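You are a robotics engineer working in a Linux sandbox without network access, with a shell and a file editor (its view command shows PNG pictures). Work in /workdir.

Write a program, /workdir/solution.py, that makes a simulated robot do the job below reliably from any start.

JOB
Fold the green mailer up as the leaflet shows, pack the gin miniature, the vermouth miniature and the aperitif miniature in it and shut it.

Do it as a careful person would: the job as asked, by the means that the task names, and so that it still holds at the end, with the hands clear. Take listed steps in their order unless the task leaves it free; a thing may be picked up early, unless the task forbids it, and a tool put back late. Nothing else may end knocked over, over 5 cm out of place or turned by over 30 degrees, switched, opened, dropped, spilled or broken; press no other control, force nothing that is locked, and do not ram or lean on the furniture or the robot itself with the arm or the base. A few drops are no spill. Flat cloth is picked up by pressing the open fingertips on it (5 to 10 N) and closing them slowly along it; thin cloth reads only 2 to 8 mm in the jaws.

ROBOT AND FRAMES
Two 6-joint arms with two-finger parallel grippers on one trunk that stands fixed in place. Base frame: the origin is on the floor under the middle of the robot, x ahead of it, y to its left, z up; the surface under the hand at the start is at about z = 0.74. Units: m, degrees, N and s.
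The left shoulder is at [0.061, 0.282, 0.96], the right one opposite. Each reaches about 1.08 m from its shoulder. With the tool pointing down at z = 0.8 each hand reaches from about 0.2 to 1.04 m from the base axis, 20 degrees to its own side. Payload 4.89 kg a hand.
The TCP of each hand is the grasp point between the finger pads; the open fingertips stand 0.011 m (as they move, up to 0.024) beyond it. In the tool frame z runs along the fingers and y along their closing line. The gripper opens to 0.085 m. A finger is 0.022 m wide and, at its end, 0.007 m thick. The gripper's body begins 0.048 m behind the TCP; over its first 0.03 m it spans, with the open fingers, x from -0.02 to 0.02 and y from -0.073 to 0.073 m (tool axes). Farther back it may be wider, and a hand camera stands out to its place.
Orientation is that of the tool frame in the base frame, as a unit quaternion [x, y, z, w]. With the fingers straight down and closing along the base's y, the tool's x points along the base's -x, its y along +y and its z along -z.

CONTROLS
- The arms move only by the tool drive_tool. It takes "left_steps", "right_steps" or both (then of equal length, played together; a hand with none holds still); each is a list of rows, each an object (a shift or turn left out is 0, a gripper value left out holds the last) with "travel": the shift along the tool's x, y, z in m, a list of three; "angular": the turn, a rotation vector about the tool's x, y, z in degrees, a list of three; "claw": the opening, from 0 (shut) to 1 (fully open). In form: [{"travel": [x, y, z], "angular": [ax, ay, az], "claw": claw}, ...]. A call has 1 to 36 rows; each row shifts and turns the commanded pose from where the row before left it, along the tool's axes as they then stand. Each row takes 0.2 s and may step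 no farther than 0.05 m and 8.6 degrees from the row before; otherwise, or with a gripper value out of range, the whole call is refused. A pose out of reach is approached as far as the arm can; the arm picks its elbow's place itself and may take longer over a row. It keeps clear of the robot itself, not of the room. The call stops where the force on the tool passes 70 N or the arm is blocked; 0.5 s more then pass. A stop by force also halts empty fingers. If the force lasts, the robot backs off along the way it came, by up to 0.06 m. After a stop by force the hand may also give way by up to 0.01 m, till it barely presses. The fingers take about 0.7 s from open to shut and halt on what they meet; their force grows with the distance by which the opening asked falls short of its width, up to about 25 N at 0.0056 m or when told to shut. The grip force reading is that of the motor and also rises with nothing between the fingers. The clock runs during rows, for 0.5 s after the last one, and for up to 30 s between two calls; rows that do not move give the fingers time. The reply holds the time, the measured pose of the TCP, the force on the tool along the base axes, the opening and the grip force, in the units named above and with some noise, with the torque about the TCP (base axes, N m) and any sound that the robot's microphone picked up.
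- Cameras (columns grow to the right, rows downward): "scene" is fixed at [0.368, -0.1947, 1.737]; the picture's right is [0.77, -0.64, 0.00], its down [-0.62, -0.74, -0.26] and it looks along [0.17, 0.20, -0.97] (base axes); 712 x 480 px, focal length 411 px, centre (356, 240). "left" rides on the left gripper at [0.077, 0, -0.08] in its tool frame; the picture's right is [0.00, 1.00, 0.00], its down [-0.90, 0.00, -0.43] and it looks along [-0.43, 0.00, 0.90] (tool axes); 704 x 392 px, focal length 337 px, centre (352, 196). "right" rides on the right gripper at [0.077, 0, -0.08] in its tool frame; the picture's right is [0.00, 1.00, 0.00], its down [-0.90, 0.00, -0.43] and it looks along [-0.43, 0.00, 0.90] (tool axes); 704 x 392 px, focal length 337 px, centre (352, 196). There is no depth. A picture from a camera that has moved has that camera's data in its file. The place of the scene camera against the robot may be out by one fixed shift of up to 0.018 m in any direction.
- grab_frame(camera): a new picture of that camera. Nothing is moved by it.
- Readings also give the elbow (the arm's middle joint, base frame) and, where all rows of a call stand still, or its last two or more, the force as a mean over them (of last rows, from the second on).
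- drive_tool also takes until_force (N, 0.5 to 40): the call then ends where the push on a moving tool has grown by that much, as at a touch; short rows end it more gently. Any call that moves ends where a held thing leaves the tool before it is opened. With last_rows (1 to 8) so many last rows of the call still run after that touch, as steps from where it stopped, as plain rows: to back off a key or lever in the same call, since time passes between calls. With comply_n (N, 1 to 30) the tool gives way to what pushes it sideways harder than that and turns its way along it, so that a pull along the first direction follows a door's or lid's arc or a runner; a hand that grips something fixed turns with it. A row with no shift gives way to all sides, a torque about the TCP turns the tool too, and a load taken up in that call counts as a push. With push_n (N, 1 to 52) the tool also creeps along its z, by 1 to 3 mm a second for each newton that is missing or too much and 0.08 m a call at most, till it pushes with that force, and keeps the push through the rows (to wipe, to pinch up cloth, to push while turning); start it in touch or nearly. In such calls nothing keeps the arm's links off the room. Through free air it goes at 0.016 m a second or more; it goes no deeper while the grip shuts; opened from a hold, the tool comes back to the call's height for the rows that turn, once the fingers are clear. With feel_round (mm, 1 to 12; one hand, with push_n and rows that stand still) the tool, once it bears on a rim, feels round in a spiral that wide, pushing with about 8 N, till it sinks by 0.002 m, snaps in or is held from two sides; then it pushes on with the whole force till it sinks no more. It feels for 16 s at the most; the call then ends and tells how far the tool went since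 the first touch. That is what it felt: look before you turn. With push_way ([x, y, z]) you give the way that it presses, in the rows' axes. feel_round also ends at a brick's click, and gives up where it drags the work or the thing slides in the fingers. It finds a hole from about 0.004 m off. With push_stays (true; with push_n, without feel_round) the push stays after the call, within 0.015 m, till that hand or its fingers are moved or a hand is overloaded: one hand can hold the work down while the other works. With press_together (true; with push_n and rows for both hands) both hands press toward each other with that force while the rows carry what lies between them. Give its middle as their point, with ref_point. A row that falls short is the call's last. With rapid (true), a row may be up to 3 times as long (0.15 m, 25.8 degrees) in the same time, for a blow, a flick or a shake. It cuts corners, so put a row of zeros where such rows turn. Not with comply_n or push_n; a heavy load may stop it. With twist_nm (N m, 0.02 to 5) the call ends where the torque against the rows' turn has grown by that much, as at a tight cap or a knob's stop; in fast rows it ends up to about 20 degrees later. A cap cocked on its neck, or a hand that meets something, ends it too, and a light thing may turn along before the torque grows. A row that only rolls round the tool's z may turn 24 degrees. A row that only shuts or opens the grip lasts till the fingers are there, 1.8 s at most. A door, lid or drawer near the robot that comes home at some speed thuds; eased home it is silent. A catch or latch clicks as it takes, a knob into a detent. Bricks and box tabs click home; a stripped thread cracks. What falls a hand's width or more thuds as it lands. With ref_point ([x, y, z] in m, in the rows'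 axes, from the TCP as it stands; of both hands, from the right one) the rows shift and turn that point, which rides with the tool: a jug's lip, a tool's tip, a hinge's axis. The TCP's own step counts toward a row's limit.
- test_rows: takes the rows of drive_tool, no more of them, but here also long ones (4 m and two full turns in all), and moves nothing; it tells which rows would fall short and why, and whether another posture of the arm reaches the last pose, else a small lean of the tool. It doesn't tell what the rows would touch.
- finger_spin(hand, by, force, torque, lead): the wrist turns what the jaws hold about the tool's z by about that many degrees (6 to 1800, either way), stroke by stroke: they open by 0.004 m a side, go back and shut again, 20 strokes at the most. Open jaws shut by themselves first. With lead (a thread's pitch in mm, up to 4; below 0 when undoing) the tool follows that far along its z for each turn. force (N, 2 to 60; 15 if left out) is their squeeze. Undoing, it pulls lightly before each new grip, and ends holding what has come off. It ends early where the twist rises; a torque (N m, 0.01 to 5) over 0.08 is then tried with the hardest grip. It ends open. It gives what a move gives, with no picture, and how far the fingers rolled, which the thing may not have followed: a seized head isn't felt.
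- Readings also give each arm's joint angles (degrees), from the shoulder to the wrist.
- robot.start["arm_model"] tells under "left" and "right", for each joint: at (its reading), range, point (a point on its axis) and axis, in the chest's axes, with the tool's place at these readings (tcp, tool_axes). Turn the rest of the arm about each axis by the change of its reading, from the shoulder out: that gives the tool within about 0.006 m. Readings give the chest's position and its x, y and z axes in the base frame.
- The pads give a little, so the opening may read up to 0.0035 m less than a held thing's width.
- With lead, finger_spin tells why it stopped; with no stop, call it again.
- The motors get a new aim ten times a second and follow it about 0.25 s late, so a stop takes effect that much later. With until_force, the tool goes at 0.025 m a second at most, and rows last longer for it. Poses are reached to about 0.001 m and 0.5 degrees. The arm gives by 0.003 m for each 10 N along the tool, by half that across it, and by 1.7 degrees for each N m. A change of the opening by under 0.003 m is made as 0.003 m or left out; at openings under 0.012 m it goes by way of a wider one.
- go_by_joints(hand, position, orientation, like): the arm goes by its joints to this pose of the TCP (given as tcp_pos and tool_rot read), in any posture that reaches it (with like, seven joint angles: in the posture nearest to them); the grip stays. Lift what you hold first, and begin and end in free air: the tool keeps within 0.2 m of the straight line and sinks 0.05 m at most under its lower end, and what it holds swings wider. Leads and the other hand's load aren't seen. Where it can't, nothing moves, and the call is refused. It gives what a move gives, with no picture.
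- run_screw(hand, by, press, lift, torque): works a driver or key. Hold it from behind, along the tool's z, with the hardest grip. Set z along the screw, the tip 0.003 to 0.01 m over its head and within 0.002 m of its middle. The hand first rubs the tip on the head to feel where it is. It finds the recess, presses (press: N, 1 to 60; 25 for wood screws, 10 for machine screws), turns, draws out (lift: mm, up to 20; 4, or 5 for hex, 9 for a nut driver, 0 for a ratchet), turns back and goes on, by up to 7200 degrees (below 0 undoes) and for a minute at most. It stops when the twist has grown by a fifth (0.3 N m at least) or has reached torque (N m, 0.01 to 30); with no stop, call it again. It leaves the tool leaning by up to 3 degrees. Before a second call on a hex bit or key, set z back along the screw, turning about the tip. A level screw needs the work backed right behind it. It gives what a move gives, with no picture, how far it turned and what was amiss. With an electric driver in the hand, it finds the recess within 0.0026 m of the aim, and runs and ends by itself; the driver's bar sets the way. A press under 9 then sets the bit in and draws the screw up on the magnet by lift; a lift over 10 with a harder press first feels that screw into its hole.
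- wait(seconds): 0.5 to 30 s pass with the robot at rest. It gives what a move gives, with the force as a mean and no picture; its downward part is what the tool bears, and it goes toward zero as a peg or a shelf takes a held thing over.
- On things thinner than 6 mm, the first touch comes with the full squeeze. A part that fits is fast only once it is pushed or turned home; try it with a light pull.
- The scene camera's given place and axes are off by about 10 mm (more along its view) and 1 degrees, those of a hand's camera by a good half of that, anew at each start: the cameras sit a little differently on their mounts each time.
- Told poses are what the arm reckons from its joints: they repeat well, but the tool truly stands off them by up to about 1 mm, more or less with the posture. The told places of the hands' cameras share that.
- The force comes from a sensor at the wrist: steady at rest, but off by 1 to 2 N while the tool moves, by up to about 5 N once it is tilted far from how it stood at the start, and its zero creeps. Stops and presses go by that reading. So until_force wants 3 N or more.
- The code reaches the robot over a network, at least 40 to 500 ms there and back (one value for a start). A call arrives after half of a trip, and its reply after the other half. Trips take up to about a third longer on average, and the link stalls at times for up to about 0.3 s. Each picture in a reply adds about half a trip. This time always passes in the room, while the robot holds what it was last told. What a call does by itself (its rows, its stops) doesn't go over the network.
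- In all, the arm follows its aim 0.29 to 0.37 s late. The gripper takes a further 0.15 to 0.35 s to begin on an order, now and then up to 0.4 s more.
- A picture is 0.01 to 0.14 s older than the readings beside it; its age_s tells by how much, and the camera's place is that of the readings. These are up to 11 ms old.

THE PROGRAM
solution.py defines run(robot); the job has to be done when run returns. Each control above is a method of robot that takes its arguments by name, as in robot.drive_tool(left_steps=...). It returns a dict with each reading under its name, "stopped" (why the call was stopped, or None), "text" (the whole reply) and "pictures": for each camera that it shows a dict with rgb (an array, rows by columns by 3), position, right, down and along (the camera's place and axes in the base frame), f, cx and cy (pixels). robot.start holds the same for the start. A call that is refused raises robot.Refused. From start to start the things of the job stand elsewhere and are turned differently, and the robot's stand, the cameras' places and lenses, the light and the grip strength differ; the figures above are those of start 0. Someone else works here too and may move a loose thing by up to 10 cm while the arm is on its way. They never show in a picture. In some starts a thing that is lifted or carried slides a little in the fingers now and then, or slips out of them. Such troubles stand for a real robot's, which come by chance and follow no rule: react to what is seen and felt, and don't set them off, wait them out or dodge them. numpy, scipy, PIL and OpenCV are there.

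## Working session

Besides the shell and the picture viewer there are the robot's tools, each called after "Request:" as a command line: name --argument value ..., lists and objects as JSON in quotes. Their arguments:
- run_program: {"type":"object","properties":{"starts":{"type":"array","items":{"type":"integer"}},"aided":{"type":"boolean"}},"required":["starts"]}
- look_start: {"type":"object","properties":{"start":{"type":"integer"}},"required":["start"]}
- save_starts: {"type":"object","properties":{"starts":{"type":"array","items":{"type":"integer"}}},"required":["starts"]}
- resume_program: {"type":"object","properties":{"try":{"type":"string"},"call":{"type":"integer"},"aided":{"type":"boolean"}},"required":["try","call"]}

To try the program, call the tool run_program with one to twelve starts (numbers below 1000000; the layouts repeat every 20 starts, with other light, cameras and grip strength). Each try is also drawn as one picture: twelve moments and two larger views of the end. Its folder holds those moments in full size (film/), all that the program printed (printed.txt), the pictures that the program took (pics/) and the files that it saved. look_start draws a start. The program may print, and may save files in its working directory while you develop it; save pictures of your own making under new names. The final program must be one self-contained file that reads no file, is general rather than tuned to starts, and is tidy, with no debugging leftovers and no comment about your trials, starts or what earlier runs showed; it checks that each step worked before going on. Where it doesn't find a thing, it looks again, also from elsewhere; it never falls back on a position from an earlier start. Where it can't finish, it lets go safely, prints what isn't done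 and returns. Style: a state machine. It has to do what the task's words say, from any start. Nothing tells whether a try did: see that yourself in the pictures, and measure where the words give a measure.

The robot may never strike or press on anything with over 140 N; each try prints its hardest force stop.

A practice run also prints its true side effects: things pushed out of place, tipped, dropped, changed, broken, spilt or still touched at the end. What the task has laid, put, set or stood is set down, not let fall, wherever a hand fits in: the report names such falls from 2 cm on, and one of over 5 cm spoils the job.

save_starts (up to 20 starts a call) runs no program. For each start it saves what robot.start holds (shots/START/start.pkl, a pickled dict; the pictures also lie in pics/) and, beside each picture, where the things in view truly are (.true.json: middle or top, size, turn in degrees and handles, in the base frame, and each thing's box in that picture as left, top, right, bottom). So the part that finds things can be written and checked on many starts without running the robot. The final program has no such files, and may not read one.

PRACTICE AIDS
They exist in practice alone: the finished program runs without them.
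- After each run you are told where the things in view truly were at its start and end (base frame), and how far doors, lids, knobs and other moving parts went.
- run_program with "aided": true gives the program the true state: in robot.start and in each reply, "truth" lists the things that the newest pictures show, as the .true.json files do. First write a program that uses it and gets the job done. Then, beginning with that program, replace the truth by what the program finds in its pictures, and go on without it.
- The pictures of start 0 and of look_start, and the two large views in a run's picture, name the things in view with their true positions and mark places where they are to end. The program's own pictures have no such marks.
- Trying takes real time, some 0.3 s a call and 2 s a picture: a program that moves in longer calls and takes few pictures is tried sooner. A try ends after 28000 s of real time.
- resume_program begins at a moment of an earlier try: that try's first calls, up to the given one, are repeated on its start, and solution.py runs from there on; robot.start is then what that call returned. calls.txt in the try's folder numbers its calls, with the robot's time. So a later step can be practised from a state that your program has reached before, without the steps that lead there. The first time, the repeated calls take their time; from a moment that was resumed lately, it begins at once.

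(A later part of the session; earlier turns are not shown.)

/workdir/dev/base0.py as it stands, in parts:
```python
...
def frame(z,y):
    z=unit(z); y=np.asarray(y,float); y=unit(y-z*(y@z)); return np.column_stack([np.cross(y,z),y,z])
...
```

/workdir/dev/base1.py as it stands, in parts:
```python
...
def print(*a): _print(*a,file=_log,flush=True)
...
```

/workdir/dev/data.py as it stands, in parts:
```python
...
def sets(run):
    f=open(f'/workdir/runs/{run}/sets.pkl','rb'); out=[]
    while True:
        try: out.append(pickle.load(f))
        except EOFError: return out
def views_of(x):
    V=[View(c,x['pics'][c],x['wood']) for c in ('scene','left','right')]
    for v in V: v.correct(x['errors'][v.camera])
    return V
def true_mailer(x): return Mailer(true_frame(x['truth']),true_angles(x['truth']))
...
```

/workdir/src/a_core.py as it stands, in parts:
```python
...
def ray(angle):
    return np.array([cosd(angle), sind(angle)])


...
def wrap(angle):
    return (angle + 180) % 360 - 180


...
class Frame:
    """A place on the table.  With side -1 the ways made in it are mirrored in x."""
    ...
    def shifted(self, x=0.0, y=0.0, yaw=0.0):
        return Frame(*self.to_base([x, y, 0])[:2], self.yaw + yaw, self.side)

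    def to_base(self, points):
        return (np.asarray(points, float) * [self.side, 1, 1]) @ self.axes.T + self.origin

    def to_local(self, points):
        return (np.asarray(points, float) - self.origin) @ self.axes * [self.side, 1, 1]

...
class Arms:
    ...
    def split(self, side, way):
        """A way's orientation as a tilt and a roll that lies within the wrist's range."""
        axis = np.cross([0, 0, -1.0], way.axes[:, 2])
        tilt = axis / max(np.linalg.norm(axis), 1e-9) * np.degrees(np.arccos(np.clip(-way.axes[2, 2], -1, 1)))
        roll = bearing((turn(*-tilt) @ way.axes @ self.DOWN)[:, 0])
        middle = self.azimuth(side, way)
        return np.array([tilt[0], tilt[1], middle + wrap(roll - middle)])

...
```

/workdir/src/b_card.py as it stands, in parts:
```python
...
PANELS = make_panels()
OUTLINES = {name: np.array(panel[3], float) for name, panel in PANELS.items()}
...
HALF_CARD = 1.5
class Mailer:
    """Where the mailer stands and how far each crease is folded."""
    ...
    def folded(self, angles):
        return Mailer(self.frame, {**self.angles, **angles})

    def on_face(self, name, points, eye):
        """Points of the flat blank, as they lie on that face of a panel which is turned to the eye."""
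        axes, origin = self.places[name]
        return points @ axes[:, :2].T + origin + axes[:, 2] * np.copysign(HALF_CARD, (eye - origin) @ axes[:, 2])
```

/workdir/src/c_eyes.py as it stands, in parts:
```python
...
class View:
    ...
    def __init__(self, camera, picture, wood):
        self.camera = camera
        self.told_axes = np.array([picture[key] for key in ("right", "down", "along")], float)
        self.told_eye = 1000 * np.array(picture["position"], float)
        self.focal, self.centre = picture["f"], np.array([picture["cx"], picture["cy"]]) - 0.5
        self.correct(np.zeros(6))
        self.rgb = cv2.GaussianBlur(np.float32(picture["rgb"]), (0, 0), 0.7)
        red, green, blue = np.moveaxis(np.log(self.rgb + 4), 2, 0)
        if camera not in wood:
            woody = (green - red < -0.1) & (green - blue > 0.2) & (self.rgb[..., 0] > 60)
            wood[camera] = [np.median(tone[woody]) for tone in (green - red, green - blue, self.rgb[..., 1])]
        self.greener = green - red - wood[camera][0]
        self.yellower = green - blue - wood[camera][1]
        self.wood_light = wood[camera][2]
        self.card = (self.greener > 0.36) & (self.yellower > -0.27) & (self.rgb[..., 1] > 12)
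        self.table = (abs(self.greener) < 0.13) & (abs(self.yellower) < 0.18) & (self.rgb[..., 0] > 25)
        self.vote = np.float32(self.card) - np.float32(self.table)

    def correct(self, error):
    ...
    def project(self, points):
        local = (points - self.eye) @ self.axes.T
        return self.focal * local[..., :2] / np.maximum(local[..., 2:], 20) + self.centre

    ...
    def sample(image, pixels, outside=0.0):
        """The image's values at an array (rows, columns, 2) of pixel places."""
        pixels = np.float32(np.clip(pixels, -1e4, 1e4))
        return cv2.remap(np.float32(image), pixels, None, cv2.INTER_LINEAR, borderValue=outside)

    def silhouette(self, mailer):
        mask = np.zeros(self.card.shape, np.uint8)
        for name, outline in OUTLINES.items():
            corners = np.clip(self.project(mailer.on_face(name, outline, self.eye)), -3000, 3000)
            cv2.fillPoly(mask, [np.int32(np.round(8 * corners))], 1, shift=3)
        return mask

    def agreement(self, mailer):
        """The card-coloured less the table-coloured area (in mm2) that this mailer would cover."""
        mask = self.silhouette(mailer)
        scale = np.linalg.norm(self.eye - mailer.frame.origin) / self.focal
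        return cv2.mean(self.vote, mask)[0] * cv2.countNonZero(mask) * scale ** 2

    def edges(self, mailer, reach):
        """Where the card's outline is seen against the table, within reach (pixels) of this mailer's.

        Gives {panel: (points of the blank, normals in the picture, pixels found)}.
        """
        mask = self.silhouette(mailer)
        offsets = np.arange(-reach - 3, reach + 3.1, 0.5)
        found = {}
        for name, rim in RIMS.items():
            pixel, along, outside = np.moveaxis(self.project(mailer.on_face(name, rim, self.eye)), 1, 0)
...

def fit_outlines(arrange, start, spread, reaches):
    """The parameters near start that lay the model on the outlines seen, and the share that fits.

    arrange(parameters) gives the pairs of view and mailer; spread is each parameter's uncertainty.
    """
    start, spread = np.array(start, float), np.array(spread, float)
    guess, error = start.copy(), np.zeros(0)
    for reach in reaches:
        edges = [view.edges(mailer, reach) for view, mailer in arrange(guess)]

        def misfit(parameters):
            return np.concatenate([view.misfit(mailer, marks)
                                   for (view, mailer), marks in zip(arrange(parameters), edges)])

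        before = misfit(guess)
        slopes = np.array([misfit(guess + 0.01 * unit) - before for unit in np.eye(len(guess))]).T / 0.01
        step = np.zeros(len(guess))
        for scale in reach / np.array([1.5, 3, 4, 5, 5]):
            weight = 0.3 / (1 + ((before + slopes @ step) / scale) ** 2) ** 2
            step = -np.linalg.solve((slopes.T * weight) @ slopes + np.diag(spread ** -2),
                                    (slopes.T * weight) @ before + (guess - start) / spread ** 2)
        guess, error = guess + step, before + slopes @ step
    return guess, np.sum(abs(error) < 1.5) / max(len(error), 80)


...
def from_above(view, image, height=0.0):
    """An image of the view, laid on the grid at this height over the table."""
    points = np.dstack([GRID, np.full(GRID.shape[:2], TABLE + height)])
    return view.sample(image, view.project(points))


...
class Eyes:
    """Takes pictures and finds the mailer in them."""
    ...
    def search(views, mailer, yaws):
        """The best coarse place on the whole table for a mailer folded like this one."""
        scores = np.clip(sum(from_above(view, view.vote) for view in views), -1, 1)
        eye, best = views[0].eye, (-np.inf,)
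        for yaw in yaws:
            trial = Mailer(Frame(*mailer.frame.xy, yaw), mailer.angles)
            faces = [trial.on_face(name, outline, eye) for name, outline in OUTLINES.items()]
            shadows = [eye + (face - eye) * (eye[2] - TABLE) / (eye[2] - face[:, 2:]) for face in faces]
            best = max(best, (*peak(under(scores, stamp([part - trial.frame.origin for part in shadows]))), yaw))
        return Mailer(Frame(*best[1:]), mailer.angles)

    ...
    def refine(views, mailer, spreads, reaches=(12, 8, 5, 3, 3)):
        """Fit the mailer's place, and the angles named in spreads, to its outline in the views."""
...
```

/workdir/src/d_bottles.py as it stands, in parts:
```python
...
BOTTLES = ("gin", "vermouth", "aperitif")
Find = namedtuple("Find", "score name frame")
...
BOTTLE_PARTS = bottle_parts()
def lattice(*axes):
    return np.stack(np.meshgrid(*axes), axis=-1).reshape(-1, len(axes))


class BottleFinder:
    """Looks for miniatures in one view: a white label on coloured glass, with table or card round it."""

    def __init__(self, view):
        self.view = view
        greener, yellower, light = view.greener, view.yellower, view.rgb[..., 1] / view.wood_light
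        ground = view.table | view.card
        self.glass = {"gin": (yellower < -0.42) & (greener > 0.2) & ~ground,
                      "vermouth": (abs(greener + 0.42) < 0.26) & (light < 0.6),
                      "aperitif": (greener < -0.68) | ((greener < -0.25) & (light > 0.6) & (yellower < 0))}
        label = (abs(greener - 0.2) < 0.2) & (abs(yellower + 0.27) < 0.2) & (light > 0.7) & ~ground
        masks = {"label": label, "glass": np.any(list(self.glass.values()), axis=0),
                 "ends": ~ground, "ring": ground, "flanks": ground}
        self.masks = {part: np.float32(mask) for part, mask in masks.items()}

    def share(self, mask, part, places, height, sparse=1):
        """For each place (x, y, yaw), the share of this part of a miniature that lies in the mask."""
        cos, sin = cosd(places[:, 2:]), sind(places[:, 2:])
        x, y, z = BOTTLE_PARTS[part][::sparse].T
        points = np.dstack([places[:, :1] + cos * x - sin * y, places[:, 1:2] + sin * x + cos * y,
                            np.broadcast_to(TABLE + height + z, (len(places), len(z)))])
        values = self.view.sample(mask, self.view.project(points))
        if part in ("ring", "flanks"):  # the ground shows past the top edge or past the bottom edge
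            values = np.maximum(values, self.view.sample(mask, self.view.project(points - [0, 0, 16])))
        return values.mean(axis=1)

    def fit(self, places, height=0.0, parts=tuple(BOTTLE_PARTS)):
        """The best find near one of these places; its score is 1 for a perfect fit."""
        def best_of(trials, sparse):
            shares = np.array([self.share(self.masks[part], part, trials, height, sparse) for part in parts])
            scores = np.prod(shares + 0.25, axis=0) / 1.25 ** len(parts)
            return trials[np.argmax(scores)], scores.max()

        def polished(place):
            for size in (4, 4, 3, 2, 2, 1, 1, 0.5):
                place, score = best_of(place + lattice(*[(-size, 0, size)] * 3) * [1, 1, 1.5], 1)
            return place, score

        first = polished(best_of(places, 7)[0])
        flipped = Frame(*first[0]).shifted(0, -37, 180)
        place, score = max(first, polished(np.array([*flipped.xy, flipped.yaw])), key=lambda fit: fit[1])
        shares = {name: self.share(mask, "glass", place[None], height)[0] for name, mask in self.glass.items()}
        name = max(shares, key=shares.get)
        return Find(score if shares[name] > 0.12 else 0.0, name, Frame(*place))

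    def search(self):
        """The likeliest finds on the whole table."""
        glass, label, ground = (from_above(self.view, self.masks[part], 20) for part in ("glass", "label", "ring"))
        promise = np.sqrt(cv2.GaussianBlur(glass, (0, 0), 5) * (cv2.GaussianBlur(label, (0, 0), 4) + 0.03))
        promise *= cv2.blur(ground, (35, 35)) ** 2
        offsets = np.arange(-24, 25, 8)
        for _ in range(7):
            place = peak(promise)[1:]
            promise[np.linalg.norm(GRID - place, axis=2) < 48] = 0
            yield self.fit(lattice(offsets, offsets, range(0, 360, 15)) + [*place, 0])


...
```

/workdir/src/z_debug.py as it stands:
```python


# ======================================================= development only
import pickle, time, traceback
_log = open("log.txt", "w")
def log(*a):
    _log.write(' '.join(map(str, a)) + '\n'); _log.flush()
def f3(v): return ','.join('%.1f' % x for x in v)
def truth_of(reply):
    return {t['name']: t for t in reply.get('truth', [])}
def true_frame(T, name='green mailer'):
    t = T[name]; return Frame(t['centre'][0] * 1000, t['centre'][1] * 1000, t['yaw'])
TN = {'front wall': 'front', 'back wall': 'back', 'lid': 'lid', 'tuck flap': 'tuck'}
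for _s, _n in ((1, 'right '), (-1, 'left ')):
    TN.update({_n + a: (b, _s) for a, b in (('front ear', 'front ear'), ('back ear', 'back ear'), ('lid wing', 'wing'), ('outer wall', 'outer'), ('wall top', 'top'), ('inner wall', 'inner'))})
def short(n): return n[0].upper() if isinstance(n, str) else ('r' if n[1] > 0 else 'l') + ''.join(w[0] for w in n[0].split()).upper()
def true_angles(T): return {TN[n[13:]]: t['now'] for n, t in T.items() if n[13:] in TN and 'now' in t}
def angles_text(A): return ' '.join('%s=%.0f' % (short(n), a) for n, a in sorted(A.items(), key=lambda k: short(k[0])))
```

View /workdir/v/a.jpg

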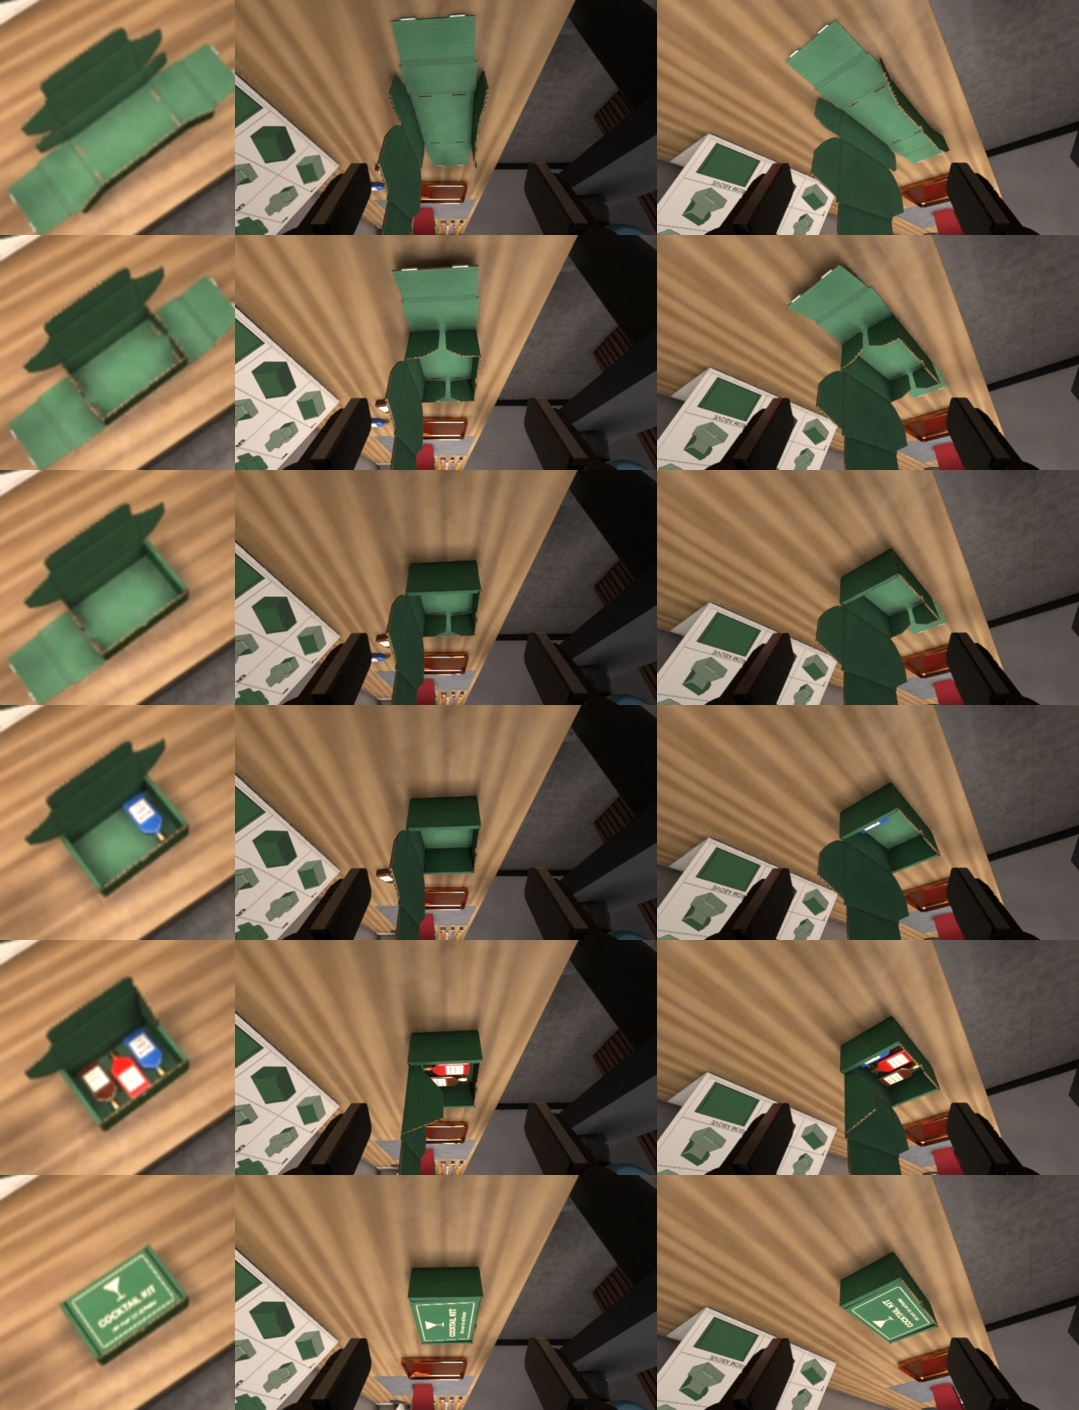

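```bash
cd /workdir; python3 - <<'EOF'
p='src/c_eyes.py'; s=open(p).read()
old=s[s.index('    def silhouette(self, mailer):'):s.index('    def edges(self, mailer, reach):')]
s=s.replace(old,'''    def silhouette(self, mailer):
        """The picture that this mailer would give, with a number from 1 up for each panel."""
        mask = np.zeros(self.card.shape, np.uint8)
        floor, *faces = (mailer.on_face(name, outline, self.eye) for name, outline in OUTLINES.items())
        faces.sort(key=lambda face: -np.linalg.norm(face.mean(axis=0) - self.eye))
        for number, face in enumerate([floor, *faces], 1):
            cv2.fillPoly(mask, [np.int32(np.round(8 * np.clip(self.project(face), -3000, 3000)))], number, shift=3)
        return mask

    def cover(self, mailer):
        """The areas (mm2) inside this mailer's outline that show evenly lit panels, and that show the table."""
        mask = self.silhouette(mailer)
        x, y, width, height = cv2.boundingRect(mask)
        mask, card, table, shade = (image[y:y + height, x:x + width] for image in (mask, self.card, self.table, self.shade))
        inside = mask > 0
        panel, shade = mask[inside & card], shade[inside & card]
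        typical = np.bincount(panel, shade) / np.maximum(np.bincount(panel), 1)
        even = np.sum(1 / (1 + 3 * (shade - typical[panel]) ** 2))
        scale = np.linalg.norm(self.eye - mailer.frame.origin) / self.focal
        return np.array([even, np.count_nonzero(inside & table)]) * scale ** 2

''')
s=s.replace('''        self.vote = np.float32(self.card) - np.float32(self.table)
''','''        self.shade = green
''')
s=s.replace('from_above(view, view.vote)','from_above(view, np.float32(view.card) - view.table)')
s=s.replace('''def fit_outlines(''','''def agreement(views, mailer):
    return np.subtract(*sum(view.cover(mailer) for view in views))


def fit_outlines(''')
s+='''
    def recognise(self, views, mailer, outcomes, yaws):
        """The mailer after a move that may have shifted it, and may have left the angles of one of the outcomes."""
        moved = [name for name in PANELS if any(name in outcome for outcome in outcomes)]
        spreads = {**dict.fromkeys(mailer.angles, 2), **dict.fromkeys(moved, 8)}
        trials = [mailer.folded(outcome) for outcome in outcomes]
        trials += [self.search(views[:1], trial, yaws) for trial in trials]
        trials = [self.refine(views, trial, dict.fromkeys(moved, 8), (16, 12, 8, 5))[0] for trial in trials]
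        best = max(trials, key=lambda trial: agreement(views, trial))
        for reach in (120, 30):
            for name in moved:
                angles = [angle for angle in best[name] + np.linspace(-reach, reach, 17) if -40 < angle < 125]
                best = max((best.folded({name: angle}) for angle in angles + [best[name]]),
                           key=lambda trial: agreement(views, trial) - 4 * abs(trial[name] - best[name]))
            best, share = self.refine(views, best, spreads, (8, 5, 3, 3))
        return best, share
'''
open(p,'w').write(s)
EOF
cat > dev/vt8.py <<'EOF'
import sys; sys.path.insert(0,'/workdir/dev')
from data import *
from multiprocessing import Pool
def one(run,both=False):
    S=[x for x in sets(run) if x['tag']!='confirm']; E=Eyes(None); m=None; out=[run]
    for i,x in enumerate(S):
        if x['tag']=='second': continue
        V=views_of(x); T=true_mailer(x); t=time.time()
        if both and i+1<len(S) and S[i+1]['tag']=='second': V+=views_of(S[i+1])[1:]
        if m is None: m=Mailer(Frame(*x['frame']))
        yaws=range(-180,180,4) if x['tag']=='place' else m.frame.yaw+np.arange(-24,25,4)
        m,share=E.recognise(V,m,x['outcomes'],yaws)
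        d=T.frame.to_local(m.frame.origin); moved={n for o in x['outcomes'] for n in o}
        c=sum(v.cover(m) for v in V)
        out.append('%3d %-7s d %4.1f %4.1f %4.1f sh %.2f tb %.3f %.0fs '%(x['n'],x['tag'],d[0],d[1],wrap(m.frame.yaw-T.frame.yaw),share,c[1]/c[0],time.time()-t)+' '.join('%s %.0f/%.0f'%(short(n),m[n],T[n]) for n in PANELS if abs(m[n]-T[n])>(2.5 if n in moved or n in('front','back') else 6)))
    return '\n'.join(out)
if __name__=='__main__':
    cv2.setNumThreads(1)
    with Pool(4) as P: print('\n'.join(P.starmap(one,[(r,'-b' in sys.argv) for r in sys.argv[1:] if r[0]!='-'])))
EOF
nproc; python3 dev/vt8.py 072_start7 072_start6
```

```text
2
072_start7
 29 place   d  0.1  0.2  0.2 sh 1.00 tb 0.000 1s 
 41 place   d -0.7  0.1  0.0 sh 1.00 tb 0.000 1s 
 53 place   d -1.0 -0.4 -0.1 sh 1.00 tb 0.000 1s 
 81 walls   d  0.0 -0.3  0.4 sh 0.99 tb 0.012 1s 
108 upright d -0.4  0.2  0.6 sh 0.94 tb 0.012 1s 
128 ears    d -0.6 -0.6  0.4 sh 0.91 tb 0.009 1s 
148 ears    d -0.6 -0.1  0.5 sh 0.91 tb 0.009 1s 
168 square  d -0.8  0.1  0.5 sh 0.94 tb 0.014 1s 
194 sides   d -0.0 -0.6  0.4 sh 0.95 tb 0.015 1s rO 0/14
227 sides   d -0.6  0.0  0.2 sh 0.95 tb 0.021 1s rBE 82/90 rT 86/92
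252 sides   d -1.0 -0.3  0.3 sh 0.95 tb 0.020 1s rBE 82/90 lO -0/13
285 sides   d -0.7  0.0  0.3 sh 0.94 tb 0.026 1s rBE 82/90 lFE 83/90 lT 62/93 lI 100/86
308 pack    d -0.5  0.0  0.5 sh 0.96 tb 0.026 0s rBE 83/90 lT 62/93 lI 100/86
331 pack    d -0.8  0.1  0.5 sh 0.95 tb 0.043 0s rBE 83/90 lT 61/93 lI 100/87
352 pack    d -1.5  0.1  0.5 sh 0.92 tb 0.062 0s rBE 83/90 lT 61/93 lI 100/87
368 wings   d -0.4  0.4  0.1 sh 0.96 tb 0.051 1s rBE 83/90 lT 60/93 lI 100/87
384 wings   d -0.1  0.5  0.1 sh 0.92 tb 0.054 1s rBE 83/90 lW 96/94 lT 60/93 lI 100/87
415 lid     d -1.8  0.6  0.1 sh 0.95 tb 0.023 1s L 89/92 rBE 83/90 lT 60/92 lI 100/87
072_start6
 29 place   d -1.1 -1.1  0.2 sh 0.99 tb 0.001 1s 
 45 place   d -0.9 -0.7  0.2 sh 1.00 tb 0.000 1s 
 61 place   d -0.9 -0.9  0.2 sh 0.99 tb 0.000 1s 
 73 place   d -0.8 -0.2 -0.4 sh 1.00 tb 0.001 1s 
 85 place   d  0.1 -0.1 -0.5 sh 1.00 tb 0.001 1s 
108 walls   d -0.6  0.1 -0.6 sh 1.00 tb 0.001 1s 
132 walls   d -0.8 -0.5 -0.5 sh 0.99 tb 0.001 1s 
162 walls   d -0.6 -0.2  0.2 sh 0.99 tb 0.020 1s 
189 upright d -0.8  0.0  0.4 sh 0.96 tb 0.012 1s 
209 ears    d -0.8 -0.6  0.2 sh 0.94 tb 0.008 1s 
229 ears    d -0.7 -0.3  0.2 sh 0.97 tb 0.008 1s 
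249 square  d -0.7  0.1  0.1 sh 0.97 tb 0.012 1s 
273 sides   d -0.1 -0.5  0.2 sh 0.97 tb 0.013 1s rT 9/17 rI 8/0
306 sides   d -0.6  0.1  0.3 sh 0.96 tb 0.014 1s rBE 83/90 rT 83/94 rI 94/85
332 sides   d -0.9  0.3  0.3 sh 0.96 tb 0.016 1s rBE 83/90 rT 83/94 rI 94/85
357 sides   d -1.6  0.1  0.4 sh 0.97 tb 0.014 1s rBE 83/90 rT 83/94 rI 94/85 lO 1/15 lT 10/17 lI 10/2
390 sides   d -0.3  0.4  0.1 sh 0.94 tb 0.029 1s rBE 83/90 rT 83/94 rI 94/85 lFE 83/90 lBE 82/90 lT 74/93 lI 94/86
413 pack    d -0.3  0.3  0.0 sh 0.95 tb 0.030 0s rBE 83/90 rT 83/94 rI 94/85 lBE 82/90 lT 74/93 lI 94/86
436 pack    d -0.6  0.4  0.1 sh 0.96 tb 0.047 0s rBE 83/90 rT 83/94 rI 94/85 lBE 82/90 lT 74/93 lI 94/86
457 pack    d -0.5  0.3  0.1 sh 0.95 tb 0.061 0s rBE 83/90 rT 83/94 rI 94/85 lBE 82/90 lT 74/93 lI 94/86
473 wings   d  0.2 -0.2  0.1 sh 0.94 tb 0.052 1s rBE 83/90 rW 93/90 rT 83/94 rI 94/85 lBE 82/90 lT 74/93 lI 94/86
489 wings   d  0.9  0.0 -0.1 sh 0.91 tb 0.054 1s rBE 83/90 rT 83/94 rI 94/85 lBE 82/90 lW 94/90 lT 74/93 lI 94/86
520 lid     d  0.3  0.8  0.4 sh 0.97 tb 0.026 1s rBE 83/90 rT 83/94 rI 94/86 lBE 82/90 lT 74/93 lI 94/86
```

```bash
cd /workdir; python3 - <<'EOF'
p='src/d_bottles.py'; s=open(p).read()
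old=s[s.index('    def fit(self, places'):s.index('    def search(self):')]
s=s.replace(old,'''    def fit(self, places, masks, height=0.0):
        """The find near one of these places whose parts lie best in their masks; a perfect fit scores 1."""
        def best_of(trials, sparse):
            shares = np.array([self.share(mask, part, trials, height, sparse) for part, mask in masks.items()])
            scores = np.prod(shares + 0.25, axis=0) / 1.25 ** len(masks)
            return trials[np.argmax(scores)], scores.max()

        def polished(place):
            for size in (4, 4, 3, 2, 2, 1, 1, 0.5):
                place, score = best_of(place + lattice(*[(-size, 0, size)] * 3) * [1, 1, 1.5], 1)
            return place, score

        first = polished(best_of(places, 7)[0])
        flipped = Frame(*first[0]).shifted(0, -37, 180)
        place, score = max(first, polished(np.array([*flipped.xy, flipped.yaw])), key=lambda fit: fit[1])
        shares = {name: self.share(mask, "glass", place[None], height)[0] for name, mask in self.glass.items()}
        name = max(shares, key=shares.get)
        return Find(score if shares[name] > 0.12 else 0.0, name, Frame(*place))

    def inside(self, frame, name):
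        """The likeliest find of this miniature on the floor of a mailer."""
        places = lattice(range(-63, 64, 7), range(-35, 36, 7), range(0, 360, 15)) * 1.0
        places[:, :2], places[:, 2] = frame.to_base(places * [1, 1, 0])[:, :2], places[:, 2] + frame.yaw
        masks = {**self.masks, "glass": np.float32(self.glass[name])}
        del masks["ring"]
        return self.fit(places, masks, 2 * HALF_CARD)

''')
s=s.replace('range(0, 360, 15)) + [*place, 0])','range(0, 360, 15)) + [*place, 0], self.masks)')
open(p,'w').write(s)
EOF
cat > dev/vt9.py <<'EOF'
import sys; sys.path.insert(0,'/workdir/dev')
from data import *
for run in sys.argv[1:]:
    print(run)
    for x in sets(run):
        if x['tag'] not in ('pack','wings'): continue
        V=views_of(x); T=true_mailer(x); B=BottleFinder(V[0]); out=[]; t=time.time()
        for n in BOTTLES:
            f=B.inside(T.frame,n); tf=true_frame(x['truth'],n+' miniature'); inb=np.all(abs(T.frame.to_local(tf.origin)[:2])<70)
            d=T.frame.to_local(f.frame.origin)-T.frame.to_local(tf.origin)
            out.append('%s%s %.2f'%(n[0].upper() if inb else n[0],f.name[0],f.score)+(' (%.0f,%.0f,%.0f)'%(*d[:2],wrap(f.frame.yaw-tf.yaw)) if inb else ''))
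        print('  ',x['n'],' | '.join(out))
EOF
python3 dev/vt9.py 069_start15 070_start1 070_start4 072_start6 072_start7 072_start13 | awk '!/^0/{k++; if(k%2==0) next} {print}'
```

```text
069_start15
   408 gg 0.00 | vg 0.00 | ag 0.00
   444 Gg 0.98 (-0,-2,1) | vg 0.20 | ag 0.20
   482 Gg 0.98 (-1,-2,0) | Vv 0.25 (-2,-3,-1) | Aa 0.78 (0,0,0)
   508 Gg 0.49 (-0,-3,-1) | Vv 0.26 (-1,-4,1) | Aa 0.74 (-0,-0,0)
070_start1
   335 Gg 0.97 (0,-2,-1) | Vv 0.26 (1,-3,-2) | ag 0.20
   366 Gg 0.94 (1,-2,0) | Vv 0.25 (-1,-4,2) | Aa 0.82 (-0,1,2)
070_start4
   340 Gg 0.98 (1,-0,-1) | vg 0.20 | ag 0.20
   376 Gg 0.98 (1,-0,-1) | Vv 0.35 (0,-1,-2) | ag 0.20
   410 Gg 0.96 (1,-0,1) | Vv 0.35 (0,-1,-2) | Aa 0.87 (1,2,1)
   436 Gg 0.97 (1,-1,1) | Vv 0.25 (-1,30,179) | Aa 0.87 (0,2,1)
072_start6
   436 Gg 0.82 (-1,-1,-2) | Vv 0.39 (0,-2,-1) | ag 0.17
   473 Gg 0.80 (-1,-1,0) | Vv 0.38 (-0,-2,-4) | Aa 0.81 (-0,2,0)
072_start7
   308 Gg 0.95 (0,-1,1) | vg 0.19 | ag 0.19
   352 Gg 0.91 (0,-1,1) | Vv 0.41 (-2,-2,2) | Aa 0.78 (-0,2,0)
   384 Gg 0.89 (0,0,1) | Vv 0.39 (0,-2,-2) | Aa 0.77 (0,1,0)
072_start13
   395 Gg 0.99 (0,-0,0) | Vv 0.00 (-1,-2,1) | ag 0.20
   432 Gg 0.98 (-0,-1,-0) | Va 0.25 (50,2,179) | Aa 0.82 (0,2,1)
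```

```bash
cd /workdir; python3 - <<'EOF'
import sys; sys.path.insert(0,'/workdir/dev')
from data import *
ims=[]
for run in '069_start15 070_start1 070_start4 072_start6 072_start7 072_start13'.split():
    x=[x for x in sets(run) if x['tag']=='wings'][-1]; v=views_of(x)[0]; T=true_mailer(x); out=[]
    g=np.stack(np.meshgrid(np.arange(-100,100.),np.arange(75,-75,-1.)),-1); P=T.frame.to_base(np.dstack([g,np.full(g.shape[:2],22.)]))
    ims.append(np.clip(v.sample(v.rgb,v.project(P))[:,:,::-1]*1.3,0,255))
    for n in BOTTLES:
        f=true_frame(x['truth'],n+' miniature')
        for part in ('glass','label')[:1+(n=='gin')]:
            px=v.project(f.to_base(BOTTLE_PARTS[part]+[0,0,3]))[None]
            out.append(n[0]+part[0]+' '+' '.join('%.2f..%.2f'%tuple(np.percentile(v.sample(im,px),[25,75])) for im in (v.greener,v.yellower,v.rgb[...,1]/v.wood_light)))
    print(' | '.join(out))
cv2.imwrite('/workdir/v/a.jpg',np.vstack([np.hstack(ims[:3]),np.hstack(ims[3:])]))
EOF
```

```text
gg 0.41..0.54 -0.68..-0.50 0.68..1.09 | gl 0.20..0.36 -0.27..-0.09 0.59..1.75 | vg -0.10..0.05 -0.23..-0.12 0.41..0.84 | ag -0.65..-0.28 -0.30..-0.25 0.72..1.01
gg 0.44..0.85 -0.85..-0.61 0.74..1.02 | gl 0.19..0.23 -0.31..-0.23 1.62..1.94 | vg -0.14..0.13 -0.16..-0.04 0.54..0.78 | ag -1.19..-0.45 -0.24..-0.20 0.38..0.79
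gg 0.51..0.90 -0.88..-0.64 0.75..1.03 | gl 0.21..0.26 -0.32..-0.23 1.69..2.00 | vg -0.15..0.09 -0.22..-0.03 0.55..0.72 | ag -1.32..-0.43 -0.23..-0.15 0.33..0.82
gg 0.51..0.83 -0.86..-0.64 0.69..1.02 | gl 0.25..0.30 -0.35..-0.27 1.71..1.92 | vg -0.32..0.04 -0.16..0.13 0.40..0.71 | ag -1.20..-0.44 -0.23..-0.10 0.42..0.80
gg 0.50..0.84 -0.85..-0.62 0.66..0.98 | gl 0.22..0.25 -0.32..-0.25 1.62..1.91 | vg -0.32..0.09 -0.13..0.14 0.36..0.65 | ag -1.21..-0.42 -0.22..-0.13 0.37..0.83
gg 0.47..0.59 -0.75..-0.63 0.71..1.06 | gl 0.19..0.24 -0.32..-0.22 1.60..1.96 | vg -0.09..0.04 -0.25..-0.12 0.45..0.80 | ag -0.71..-0.43 -0.32..-0.24 0.68..0.81[ WARN:0@0.379] global loadsave.cpp:1063 imwrite_ Unsupported depth image for selected encoder is fallbacked to CV_8U.
```

View /workdir/v/a.jpg

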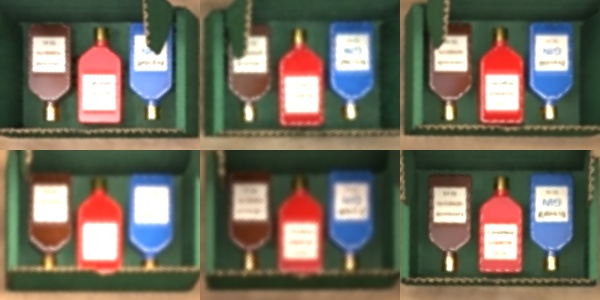

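```bash
cd /workdir; python3 - <<'EOF'
p='src/d_bottles.py'; s=open(p).read()
old=s[s.index('class BottleFinder:'):s.index('    def share(self')]
s=s.replace(old,'''class BottleFinder:
    """Looks for miniatures in one view: a white label on coloured glass, with table or card round it.

    With boxed it looks inside the mailer, where nothing brown can be wood.
    """

    def __init__(self, view, boxed=False):
        self.view, self.height = view, 2 * HALF_CARD * boxed
        greener, yellower, light = view.greener, view.yellower, view.rgb[..., 1] / view.wood_light
        ground = view.card if boxed else view.table | view.card
        self.glass = {"gin": (yellower < -0.42) & (greener > 0.2) & ~ground,
                      "vermouth": (abs(greener + 0.42) < 0.26) & (light < 0.6),
                      "aperitif": (greener < -0.68) | ((greener < -0.25) & (light > 0.6) & (yellower < 0))}
        if boxed:
            self.glass["vermouth"] = (greener < 0.25) & (yellower > -0.4) & (light * np.exp(-greener) < 0.9)
            self.glass["aperitif"] = (greener < -0.2) & ~self.glass["vermouth"]
        label = (abs(greener - 0.2) < 0.2) & (abs(yellower + 0.27) < 0.2) & (light > 0.7) & ~ground
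        masks = {"label": label, "glass": np.any(list(self.glass.values()), axis=0),
                 "ends": ~ground, "ring": ground, "flanks": ground}
        self.masks = {part: np.float32(mask) for part, mask in masks.items()}

''')
s=s.replace('def share(self, mask, part, places, height, sparse=1)','def share(self, mask, part, places, sparse=1)').replace('TABLE + height + z','TABLE + self.height + z')
s=s.replace('def fit(self, places, masks, height=0.0)','def fit(self, places, masks)').replace('trials, height, sparse)','trials, sparse)').replace('place[None], height)','place[None])').replace('self.fit(places, masks, 2 * HALF_CARD)','self.fit(places, masks)')
open(p,'w').write(s)
EOF
sed -i 's/B=BottleFinder(V\[0\])/B=BottleFinder(V[0],True)/; s/not in (.pack.,.wings.)/!="pack"/' dev/vt9.py;  python3 dev/vt9.py 069_start15 070_start1 070_start4 072_start6 072_start7 072_start13 | awk '!/^0/{k++; if(k%2==0) next} {print}'
```

```text
069_start15
   408 gv 0.00 | vv 0.00 | av 0.00
   444 Gg 0.98 (-0,-2,1) | vg 0.20 | ag 0.20
   482 Gg 0.99 (-1,-2,-1) | Vv 0.80 (-0,-3,0) | Aa 0.86 (0,0,0)
070_start1
   335 Gg 0.97 (0,-2,-1) | Vv 0.89 (-0,-2,-1) | av 0.20
070_start4
   340 Gg 0.98 (1,-0,-1) | vg 0.20 | ag 0.20
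   376 Gg 0.98 (1,-0,-1) | Vv 0.92 (0,-0,0) | av 0.20
   410 Gg 0.98 (1,-0,0) | Vv 0.92 (1,-0,0) | Aa 0.91 (1,2,1)
072_start6
   436 Gg 0.86 (-1,-1,-2) | Vv 0.80 (-1,-1,-1) | ag 0.17
072_start7
   308 Gg 0.95 (0,-1,1) | vg 0.19 | ag 0.19
   352 Gg 0.92 (0,-1,1) | Vv 0.88 (-0,-1,0) | Aa 0.79 (-0,2,1)
072_start13
   395 Gg 0.99 (0,-0,0) | Vv 0.92 (1,-0,1) | av 0.20
```

```bash
cd /workdir; cat > dev/vt10.py <<'EOF'
import sys; sys.path.insert(0,'/workdir/dev')
from data import *
rng=np.random.default_rng(0); R={}
for run in sys.argv[1:]:
    for x in sets(run):
        if x['tag']!='confirm': continue
        V=views_of(x); M=Mailer(Frame(*x['frame']),x['angles'])
        for key,W in (('scene',V[:1]),('all',V)):
            for d in (0,8,15,40,100):
                m=Mailer(M.frame.shifted(*(d*ray(rng.uniform(0,360)))),M.angles)
                f,share=Eyes.refine(W,m,{}); c=sum(v.cover(m) for v in W)
                R.setdefault((key,d),[]).append((np.linalg.norm(f.frame.xy-m.frame.xy),abs(wrap(f.frame.yaw-m.frame.yaw)),c[1]/c.sum(),share))
for k,v in sorted(R.items()):
    v=np.array(v); print(k,len(v),' | '.join(' '.join('%.2f'%q for q in np.percentile(v[:,j],[0,5,50,95,100])) for j in range(4)))
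EOF
python3 dev/vt10.py 069_start15 070_start1 072_start6 072_start7 072_start13
```

```text
('all', 0) 81 0.06 0.24 1.12 2.12 2.84 | 0.00 0.03 0.26 0.59 0.67 | 0.00 0.00 0.03 0.08 0.11 | 0.74 0.81 0.93 0.98 1.00
('all', 8) 81 5.78 6.66 8.08 9.14 9.80 | 0.00 0.02 0.26 0.58 0.67 | 0.02 0.03 0.06 0.15 0.19 | 0.74 0.81 0.93 0.98 1.00
('all', 15) 81 12.45 14.01 14.89 16.40 17.21 | 0.00 0.03 0.26 0.58 0.68 | 0.03 0.04 0.10 0.21 0.26 | 0.74 0.81 0.93 0.98 1.00
('all', 40) 81 3.03 5.11 38.77 41.08 41.89 | 0.01 0.04 0.38 4.95 9.55 | 0.09 0.10 0.18 0.43 0.50 | 0.11 0.23 0.87 0.98 0.99
('all', 100) 81 1.71 3.19 15.95 43.78 80.98 | 0.01 0.10 1.70 8.21 24.06 | 0.16 0.20 0.39 0.77 0.83 | 0.01 0.04 0.21 0.61 0.77
('scene', 0) 81 0.10 0.25 1.02 2.08 2.92 | 0.01 0.03 0.27 0.72 1.95 | 0.00 0.00 0.02 0.10 0.16 | 0.74 0.77 0.98 1.00 1.00
('scene', 8) 81 7.04 7.18 8.18 9.58 9.96 | 0.01 0.04 0.27 0.76 1.99 | 0.01 0.02 0.06 0.17 0.23 | 0.73 0.77 0.97 1.00 1.00
('scene', 15) 81 12.87 13.74 15.13 16.07 17.29 | 0.01 0.04 0.27 0.66 2.06 | 0.01 0.03 0.10 0.25 0.32 | 0.75 0.77 0.98 1.00 1.00
('scene', 40) 81 7.78 13.46 39.56 40.89 41.30 | 0.00 0.04 0.40 2.80 8.20 | 0.06 0.10 0.24 0.52 0.60 | 0.19 0.25 0.96 1.00 1.00
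('scene', 100) 81 0.00 0.00 18.27 38.97 61.38 | 0.00 0.00 1.71 8.33 14.71 | 0.14 0.20 0.53 0.86 0.91 | 0.00 0.00 0.17 0.45 0.85
```

```bash
cd /workdir; sed -n '1,/walls/p' runs/072_start13/log.txt | cut -c1-170; grep -h -B3 -A1 "lifted" runs/07[02]_start*/log.txt | grep -E "(l|r) 2[0-9]\.[0-9],-(1[0-9][0-9]|9[0-9])" | grep -v "floor down" | awk '{$1=""; print}' | sed 's/|.* F [^ ]*//' | awk '/bear 0.5/{printf "\n"} {printf "%s;", $0}' | sed 's/missing//g; s/  */ /g; s/2[0-9]\.[0-9],-/-/g'
```

```text
  #21 picked gin l -218.8,123.3,44.6 F -0.1,-0.4,-1.9 w44 | r 465.3,267.8,289.8 F -0.0,-0.3,-0.2  
  #22 carried l -491.7,-65.7,45.2 F 0.4,-0.1,-0.5 w44 | r 465.3,267.9,289.8 F -0.1,-0.1,-0.4  
  #24 down l -492.0,-66.4,7.8 F -0.2,-0.4,2.1 w44 | r 465.3,267.9,289.8 F 0.2,-0.0,-0.2  
#30 place 745,-91,83   
  #37 picked aperitif r -247.9,157.6,45.4 F 0.2,0.1,-1.1 w44 | l 567.2,396.5,290.0 F -0.3,0.4,0.1 w85  
  #38 carried r -291.1,166.6,44.3 F 0.1,-0.8,-0.9 w44 | l 567.2,396.5,290.0 F -0.5,0.2,0.0 w85  
  #40 down r -290.7,166.7,6.5 F 0.2,0.1,-0.9 w44 | l 567.2,396.5,290.1 F -0.4,0.1,0.1 w85  
#46 place 745,-91,83   
  #52 caged r -158.2,71.1,-0.4 F 0.4,0.3,0.2 | l 158.2,-70.7,-0.5 F -0.4,0.3,-0.5  
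  #54 pushed r -8.2,239.2,-0.0 F 0.0,-0.2,-0.1 | l 72.4,-97.7,-0.4 F 0.6,-0.5,0.4  
Setback while laying the blank square: left hand out of reach, approached as far as the arm can: row 4 (row 4: joint 3 at its end (1 is at the shoulder); short by 0.019 m
  #55 at r -8.4,239.6,149.7 F -0.2,0.4,-0.3 | l 72.7,-96.8,130.8 F -0.1,0.1,-0.1  
#63 place 683,-57,32   
  #69 caged r 157.3,-71.9,-0.3 F 2.6,-2.3,6.0 | l -158.7,71.7,0.5 F -0.5,0.5,0.0  
  #71 pushed r -187.3,-17.1,-0.4 F 0.7,-2.2,3.3 | l 86.7,199.1,-0.1 F -0.2,0.2,0.2  
#76 place 585,-7,-83   
  #82 caged r 160.3,-73.0,-0.4 F 1.8,-1.6,3.6 | l -158.8,70.2,0.5 F -0.3,0.0,0.0  
  #83 pushed r 142.1,-79.9,-0.3 F 1.1,1.3,2.2 | l -151.9,107.8,0.2 F -0.7,-0.5,1.1  
#88 place 588,-1,-89   
  #94 caged r 160.2,-71.8,-0.3 F 1.1,-1.4,2.1 | l -159.0,70.0,-0.0 F -1.0,0.4,0.3  
  #95 pushed r 156.4,-67.1,-0.4 F 1.8,0.4,3.1 | l -156.6,88.5,-0.0 F -0.2,-0.9,-0.2  
#100 place 589,-1,-89   
  #106 caged r 159.8,-71.5,-0.3 F 0.7,-1.5,1.7 | l -159.0,70.2,-0.0 F -0.4,0.1,0.2  
  #107 pushed r 156.1,-68.0,-0.4 F 1.6,0.9,2.7 | l -156.6,87.4,-0.0 F -0.5,-0.2,0.1  
#112 place 590,-1,-89   
  #121 bear 0.5 missing 8.1 r 22.8,-135.3,-0.2 F -0.1,-1.6,2.5 | l 21.7,78.2,4.9 F -4.1,-1.8,21.4  
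  #122 bear 3.0 missing 3.0 r 22.8,-135.1,-0.1 F -1.1,-7.5,3.6 | l 21.7,78.2,4.9 F -3.8,-1.4,21.1  
  #123 bear 4.3 missing 1.5 r 23.2,-134.8,-0.1 F -1.4,-9.7,4.6 | l 21.8,78.4,4.9 F -3.4,-0.7,20.5  
  #124 bear 5.0 missing 1.1 r 23.2,-134.6,-0.1 F 1.2,-10.3,5.0 | l 21.9,78.5,4.9 F -3.3,0.2,20.5  
  #125 bear 5.6 missing -0.7 r 23.0,-134.1,-0.3 F 0.6,-12.6,5.7 | l 22.0,79.2,5.0 F -2.5,1.5,20.0  
  #126 lifted 8.7 r 23.2,-132.4,19.6 F 0.8,-9.1,-0.8 | l 22.1,79.6,5.0 F -0.4,2.4,18.8 B=6 F=2 
  #127 lifted 8.2 r 23.0,-98.1,107.8 F 0.6,-7.8,3.1 | l 22.0,80.4,5.1 F -0.2,4.1,18.1 B=33 F=9 rO=2 
  #130 floor down r 23.3,-112.5,11.0 F 0.3,-3.0,-1.3 | l 0.3,-0.1,7.6 F 0.4,-3.0,18.0 B=11 F=29 
  #132 front r 32.9,-135.7,79.3 F 0.4,-0.6,-1.3 | l 0.2,0.8,7.5 F -0.6,-0.8,19.4 F=46 
#144 walls 596,0,-86 B=37 rO=0  
 bear 3.0 1.1 r -134.8,-0.0 F 0.1,-7.9,2.8 ; bear 3.6 2.0 r -134.8,-0.0 F -0.1,-8.8,5.3 ; bear 4.5 0.6 r -134.6,-0.1 F 1.0,-10.7,6.1 ; lifted 7.0 r -132.9,20.4 F -0.6,-7.4,0.5 B=6 F=2; lifted 6.4 r -98.6,107.9 F -0.6,-6.4,2.6 B=33 F=8 lO=2 rO=2;
 bear 0.5 7.5 r -135.1,-0.8 F 0.3,-1.7,3.7 ; bear 3.0 3.6 r -134.4,-0.7 F -1.8,-6.2,4.6 ; bear 4.6 0.4 r -133.5,-0.5 F 0.3,-10.1,5.6 ; lifted 6.7 r -131.6,19.9 F -1.6,-6.2,-0.5 B=6 F=2; lifted 5.4 r -97.7,107.4 F -1.6,-4.7,1.4 B=33 F=7;
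 bear 0.5 6.9 r -135.0,0.1 F -0.6,-3.2,3.8 ; bear 3.0 2.3 r -135.0,0.2 F -0.2,-8.9,5.3 ; bear 4.0 0.1 r -134.3,-0.1 F 0.7,-11.2,5.5 ; lifted 6.8 r -132.5,20.1 F -0.2,-7.5,-0.6 B=6 F=2; lifted 3.8 r -98.1,108.6 F 0.2,-4.5,1.4 B=33 F=8 rO=2; bear 4.3 1.5 r -134.8,-0.1 F -1.4,-9.7,4.6 ; bear 5.0 1.1 r -134.6,-0.1 F 1.2,-10.3,5.0 ; bear 5.6 -0.7 r -134.1,-0.3 F 0.6,-12.6,5.7 ; lifted 8.7 r -132.4,19.6 F 0.8,-9.1,-0.8 B=6 F=2; lifted 8.2 r -98.1,107.8 F 0.6,-7.8,3.1 B=33 F=9 rO=2; bear 3.0 3.8 r -134.6,-0.0 F -0.8,-5.0,2.7 ; bear 4.7 0.9 r -134.3,-0.0 F -0.4,-7.0,1.4 ; bear 5.3 0.4 r -134.2,-0.0 F -0.5,-7.5,1.4 ; lifted 5.5 r -132.4,20.6 F -1.4,-5.4,-0.7 B=6 F=2; lifted 0.7 r -97.1,107.1 F -0.2,-0.2,-0.3 B=0 F=-0;
 bear 0.5 5.3 r -134.7,0.1 F -0.0,-0.3,-0.2 ; bear 2.9 -1.5 r -134.5,0.2 F -0.3,-7.9,1.1 ; lifted 3.6 r -133.1,21.8 F 0.2,-3.7,-0.3 B=6 F=2; lifted 0.6 r -98.2,110.2 F 0.4,-0.0,-0.5 B=0;
 bear 0.5 8.3 l -135.3,-0.1 F -0.5,0.1,0.8 ; bear 3.0 5.2 l -134.6,-0.0 F -1.2,-3.3,1.7 F=0; bear 5.4 0.3 l -134.1,0.1 F -0.2,-8.9,2.6 ; lifted 7.3 l -132.0,21.4 F -0.5,-7.4,0.2 B=6 F=2; lifted 4.5 l -97.5,109.0 F 0.2,-4.6,1.8 B=34 F=7 lO=2; bear 3.0 1.4 r -134.2,0.6 F -0.2,-10.4,5.6 ; bear 3.6 0.7 r -133.8,0.7 F -0.4,-11.1,5.7 ; bear 4.2 0.2 r -133.4,0.7 F 1.6,-12.0,6.3 ; lifted 6.1 r -131.7,20.2 F -0.0,-6.8,0.2 B=6 F=2; lifted 6.9 r -97.7,108.5 F 1.4,-6.9,2.5 B=33 F=8;
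```

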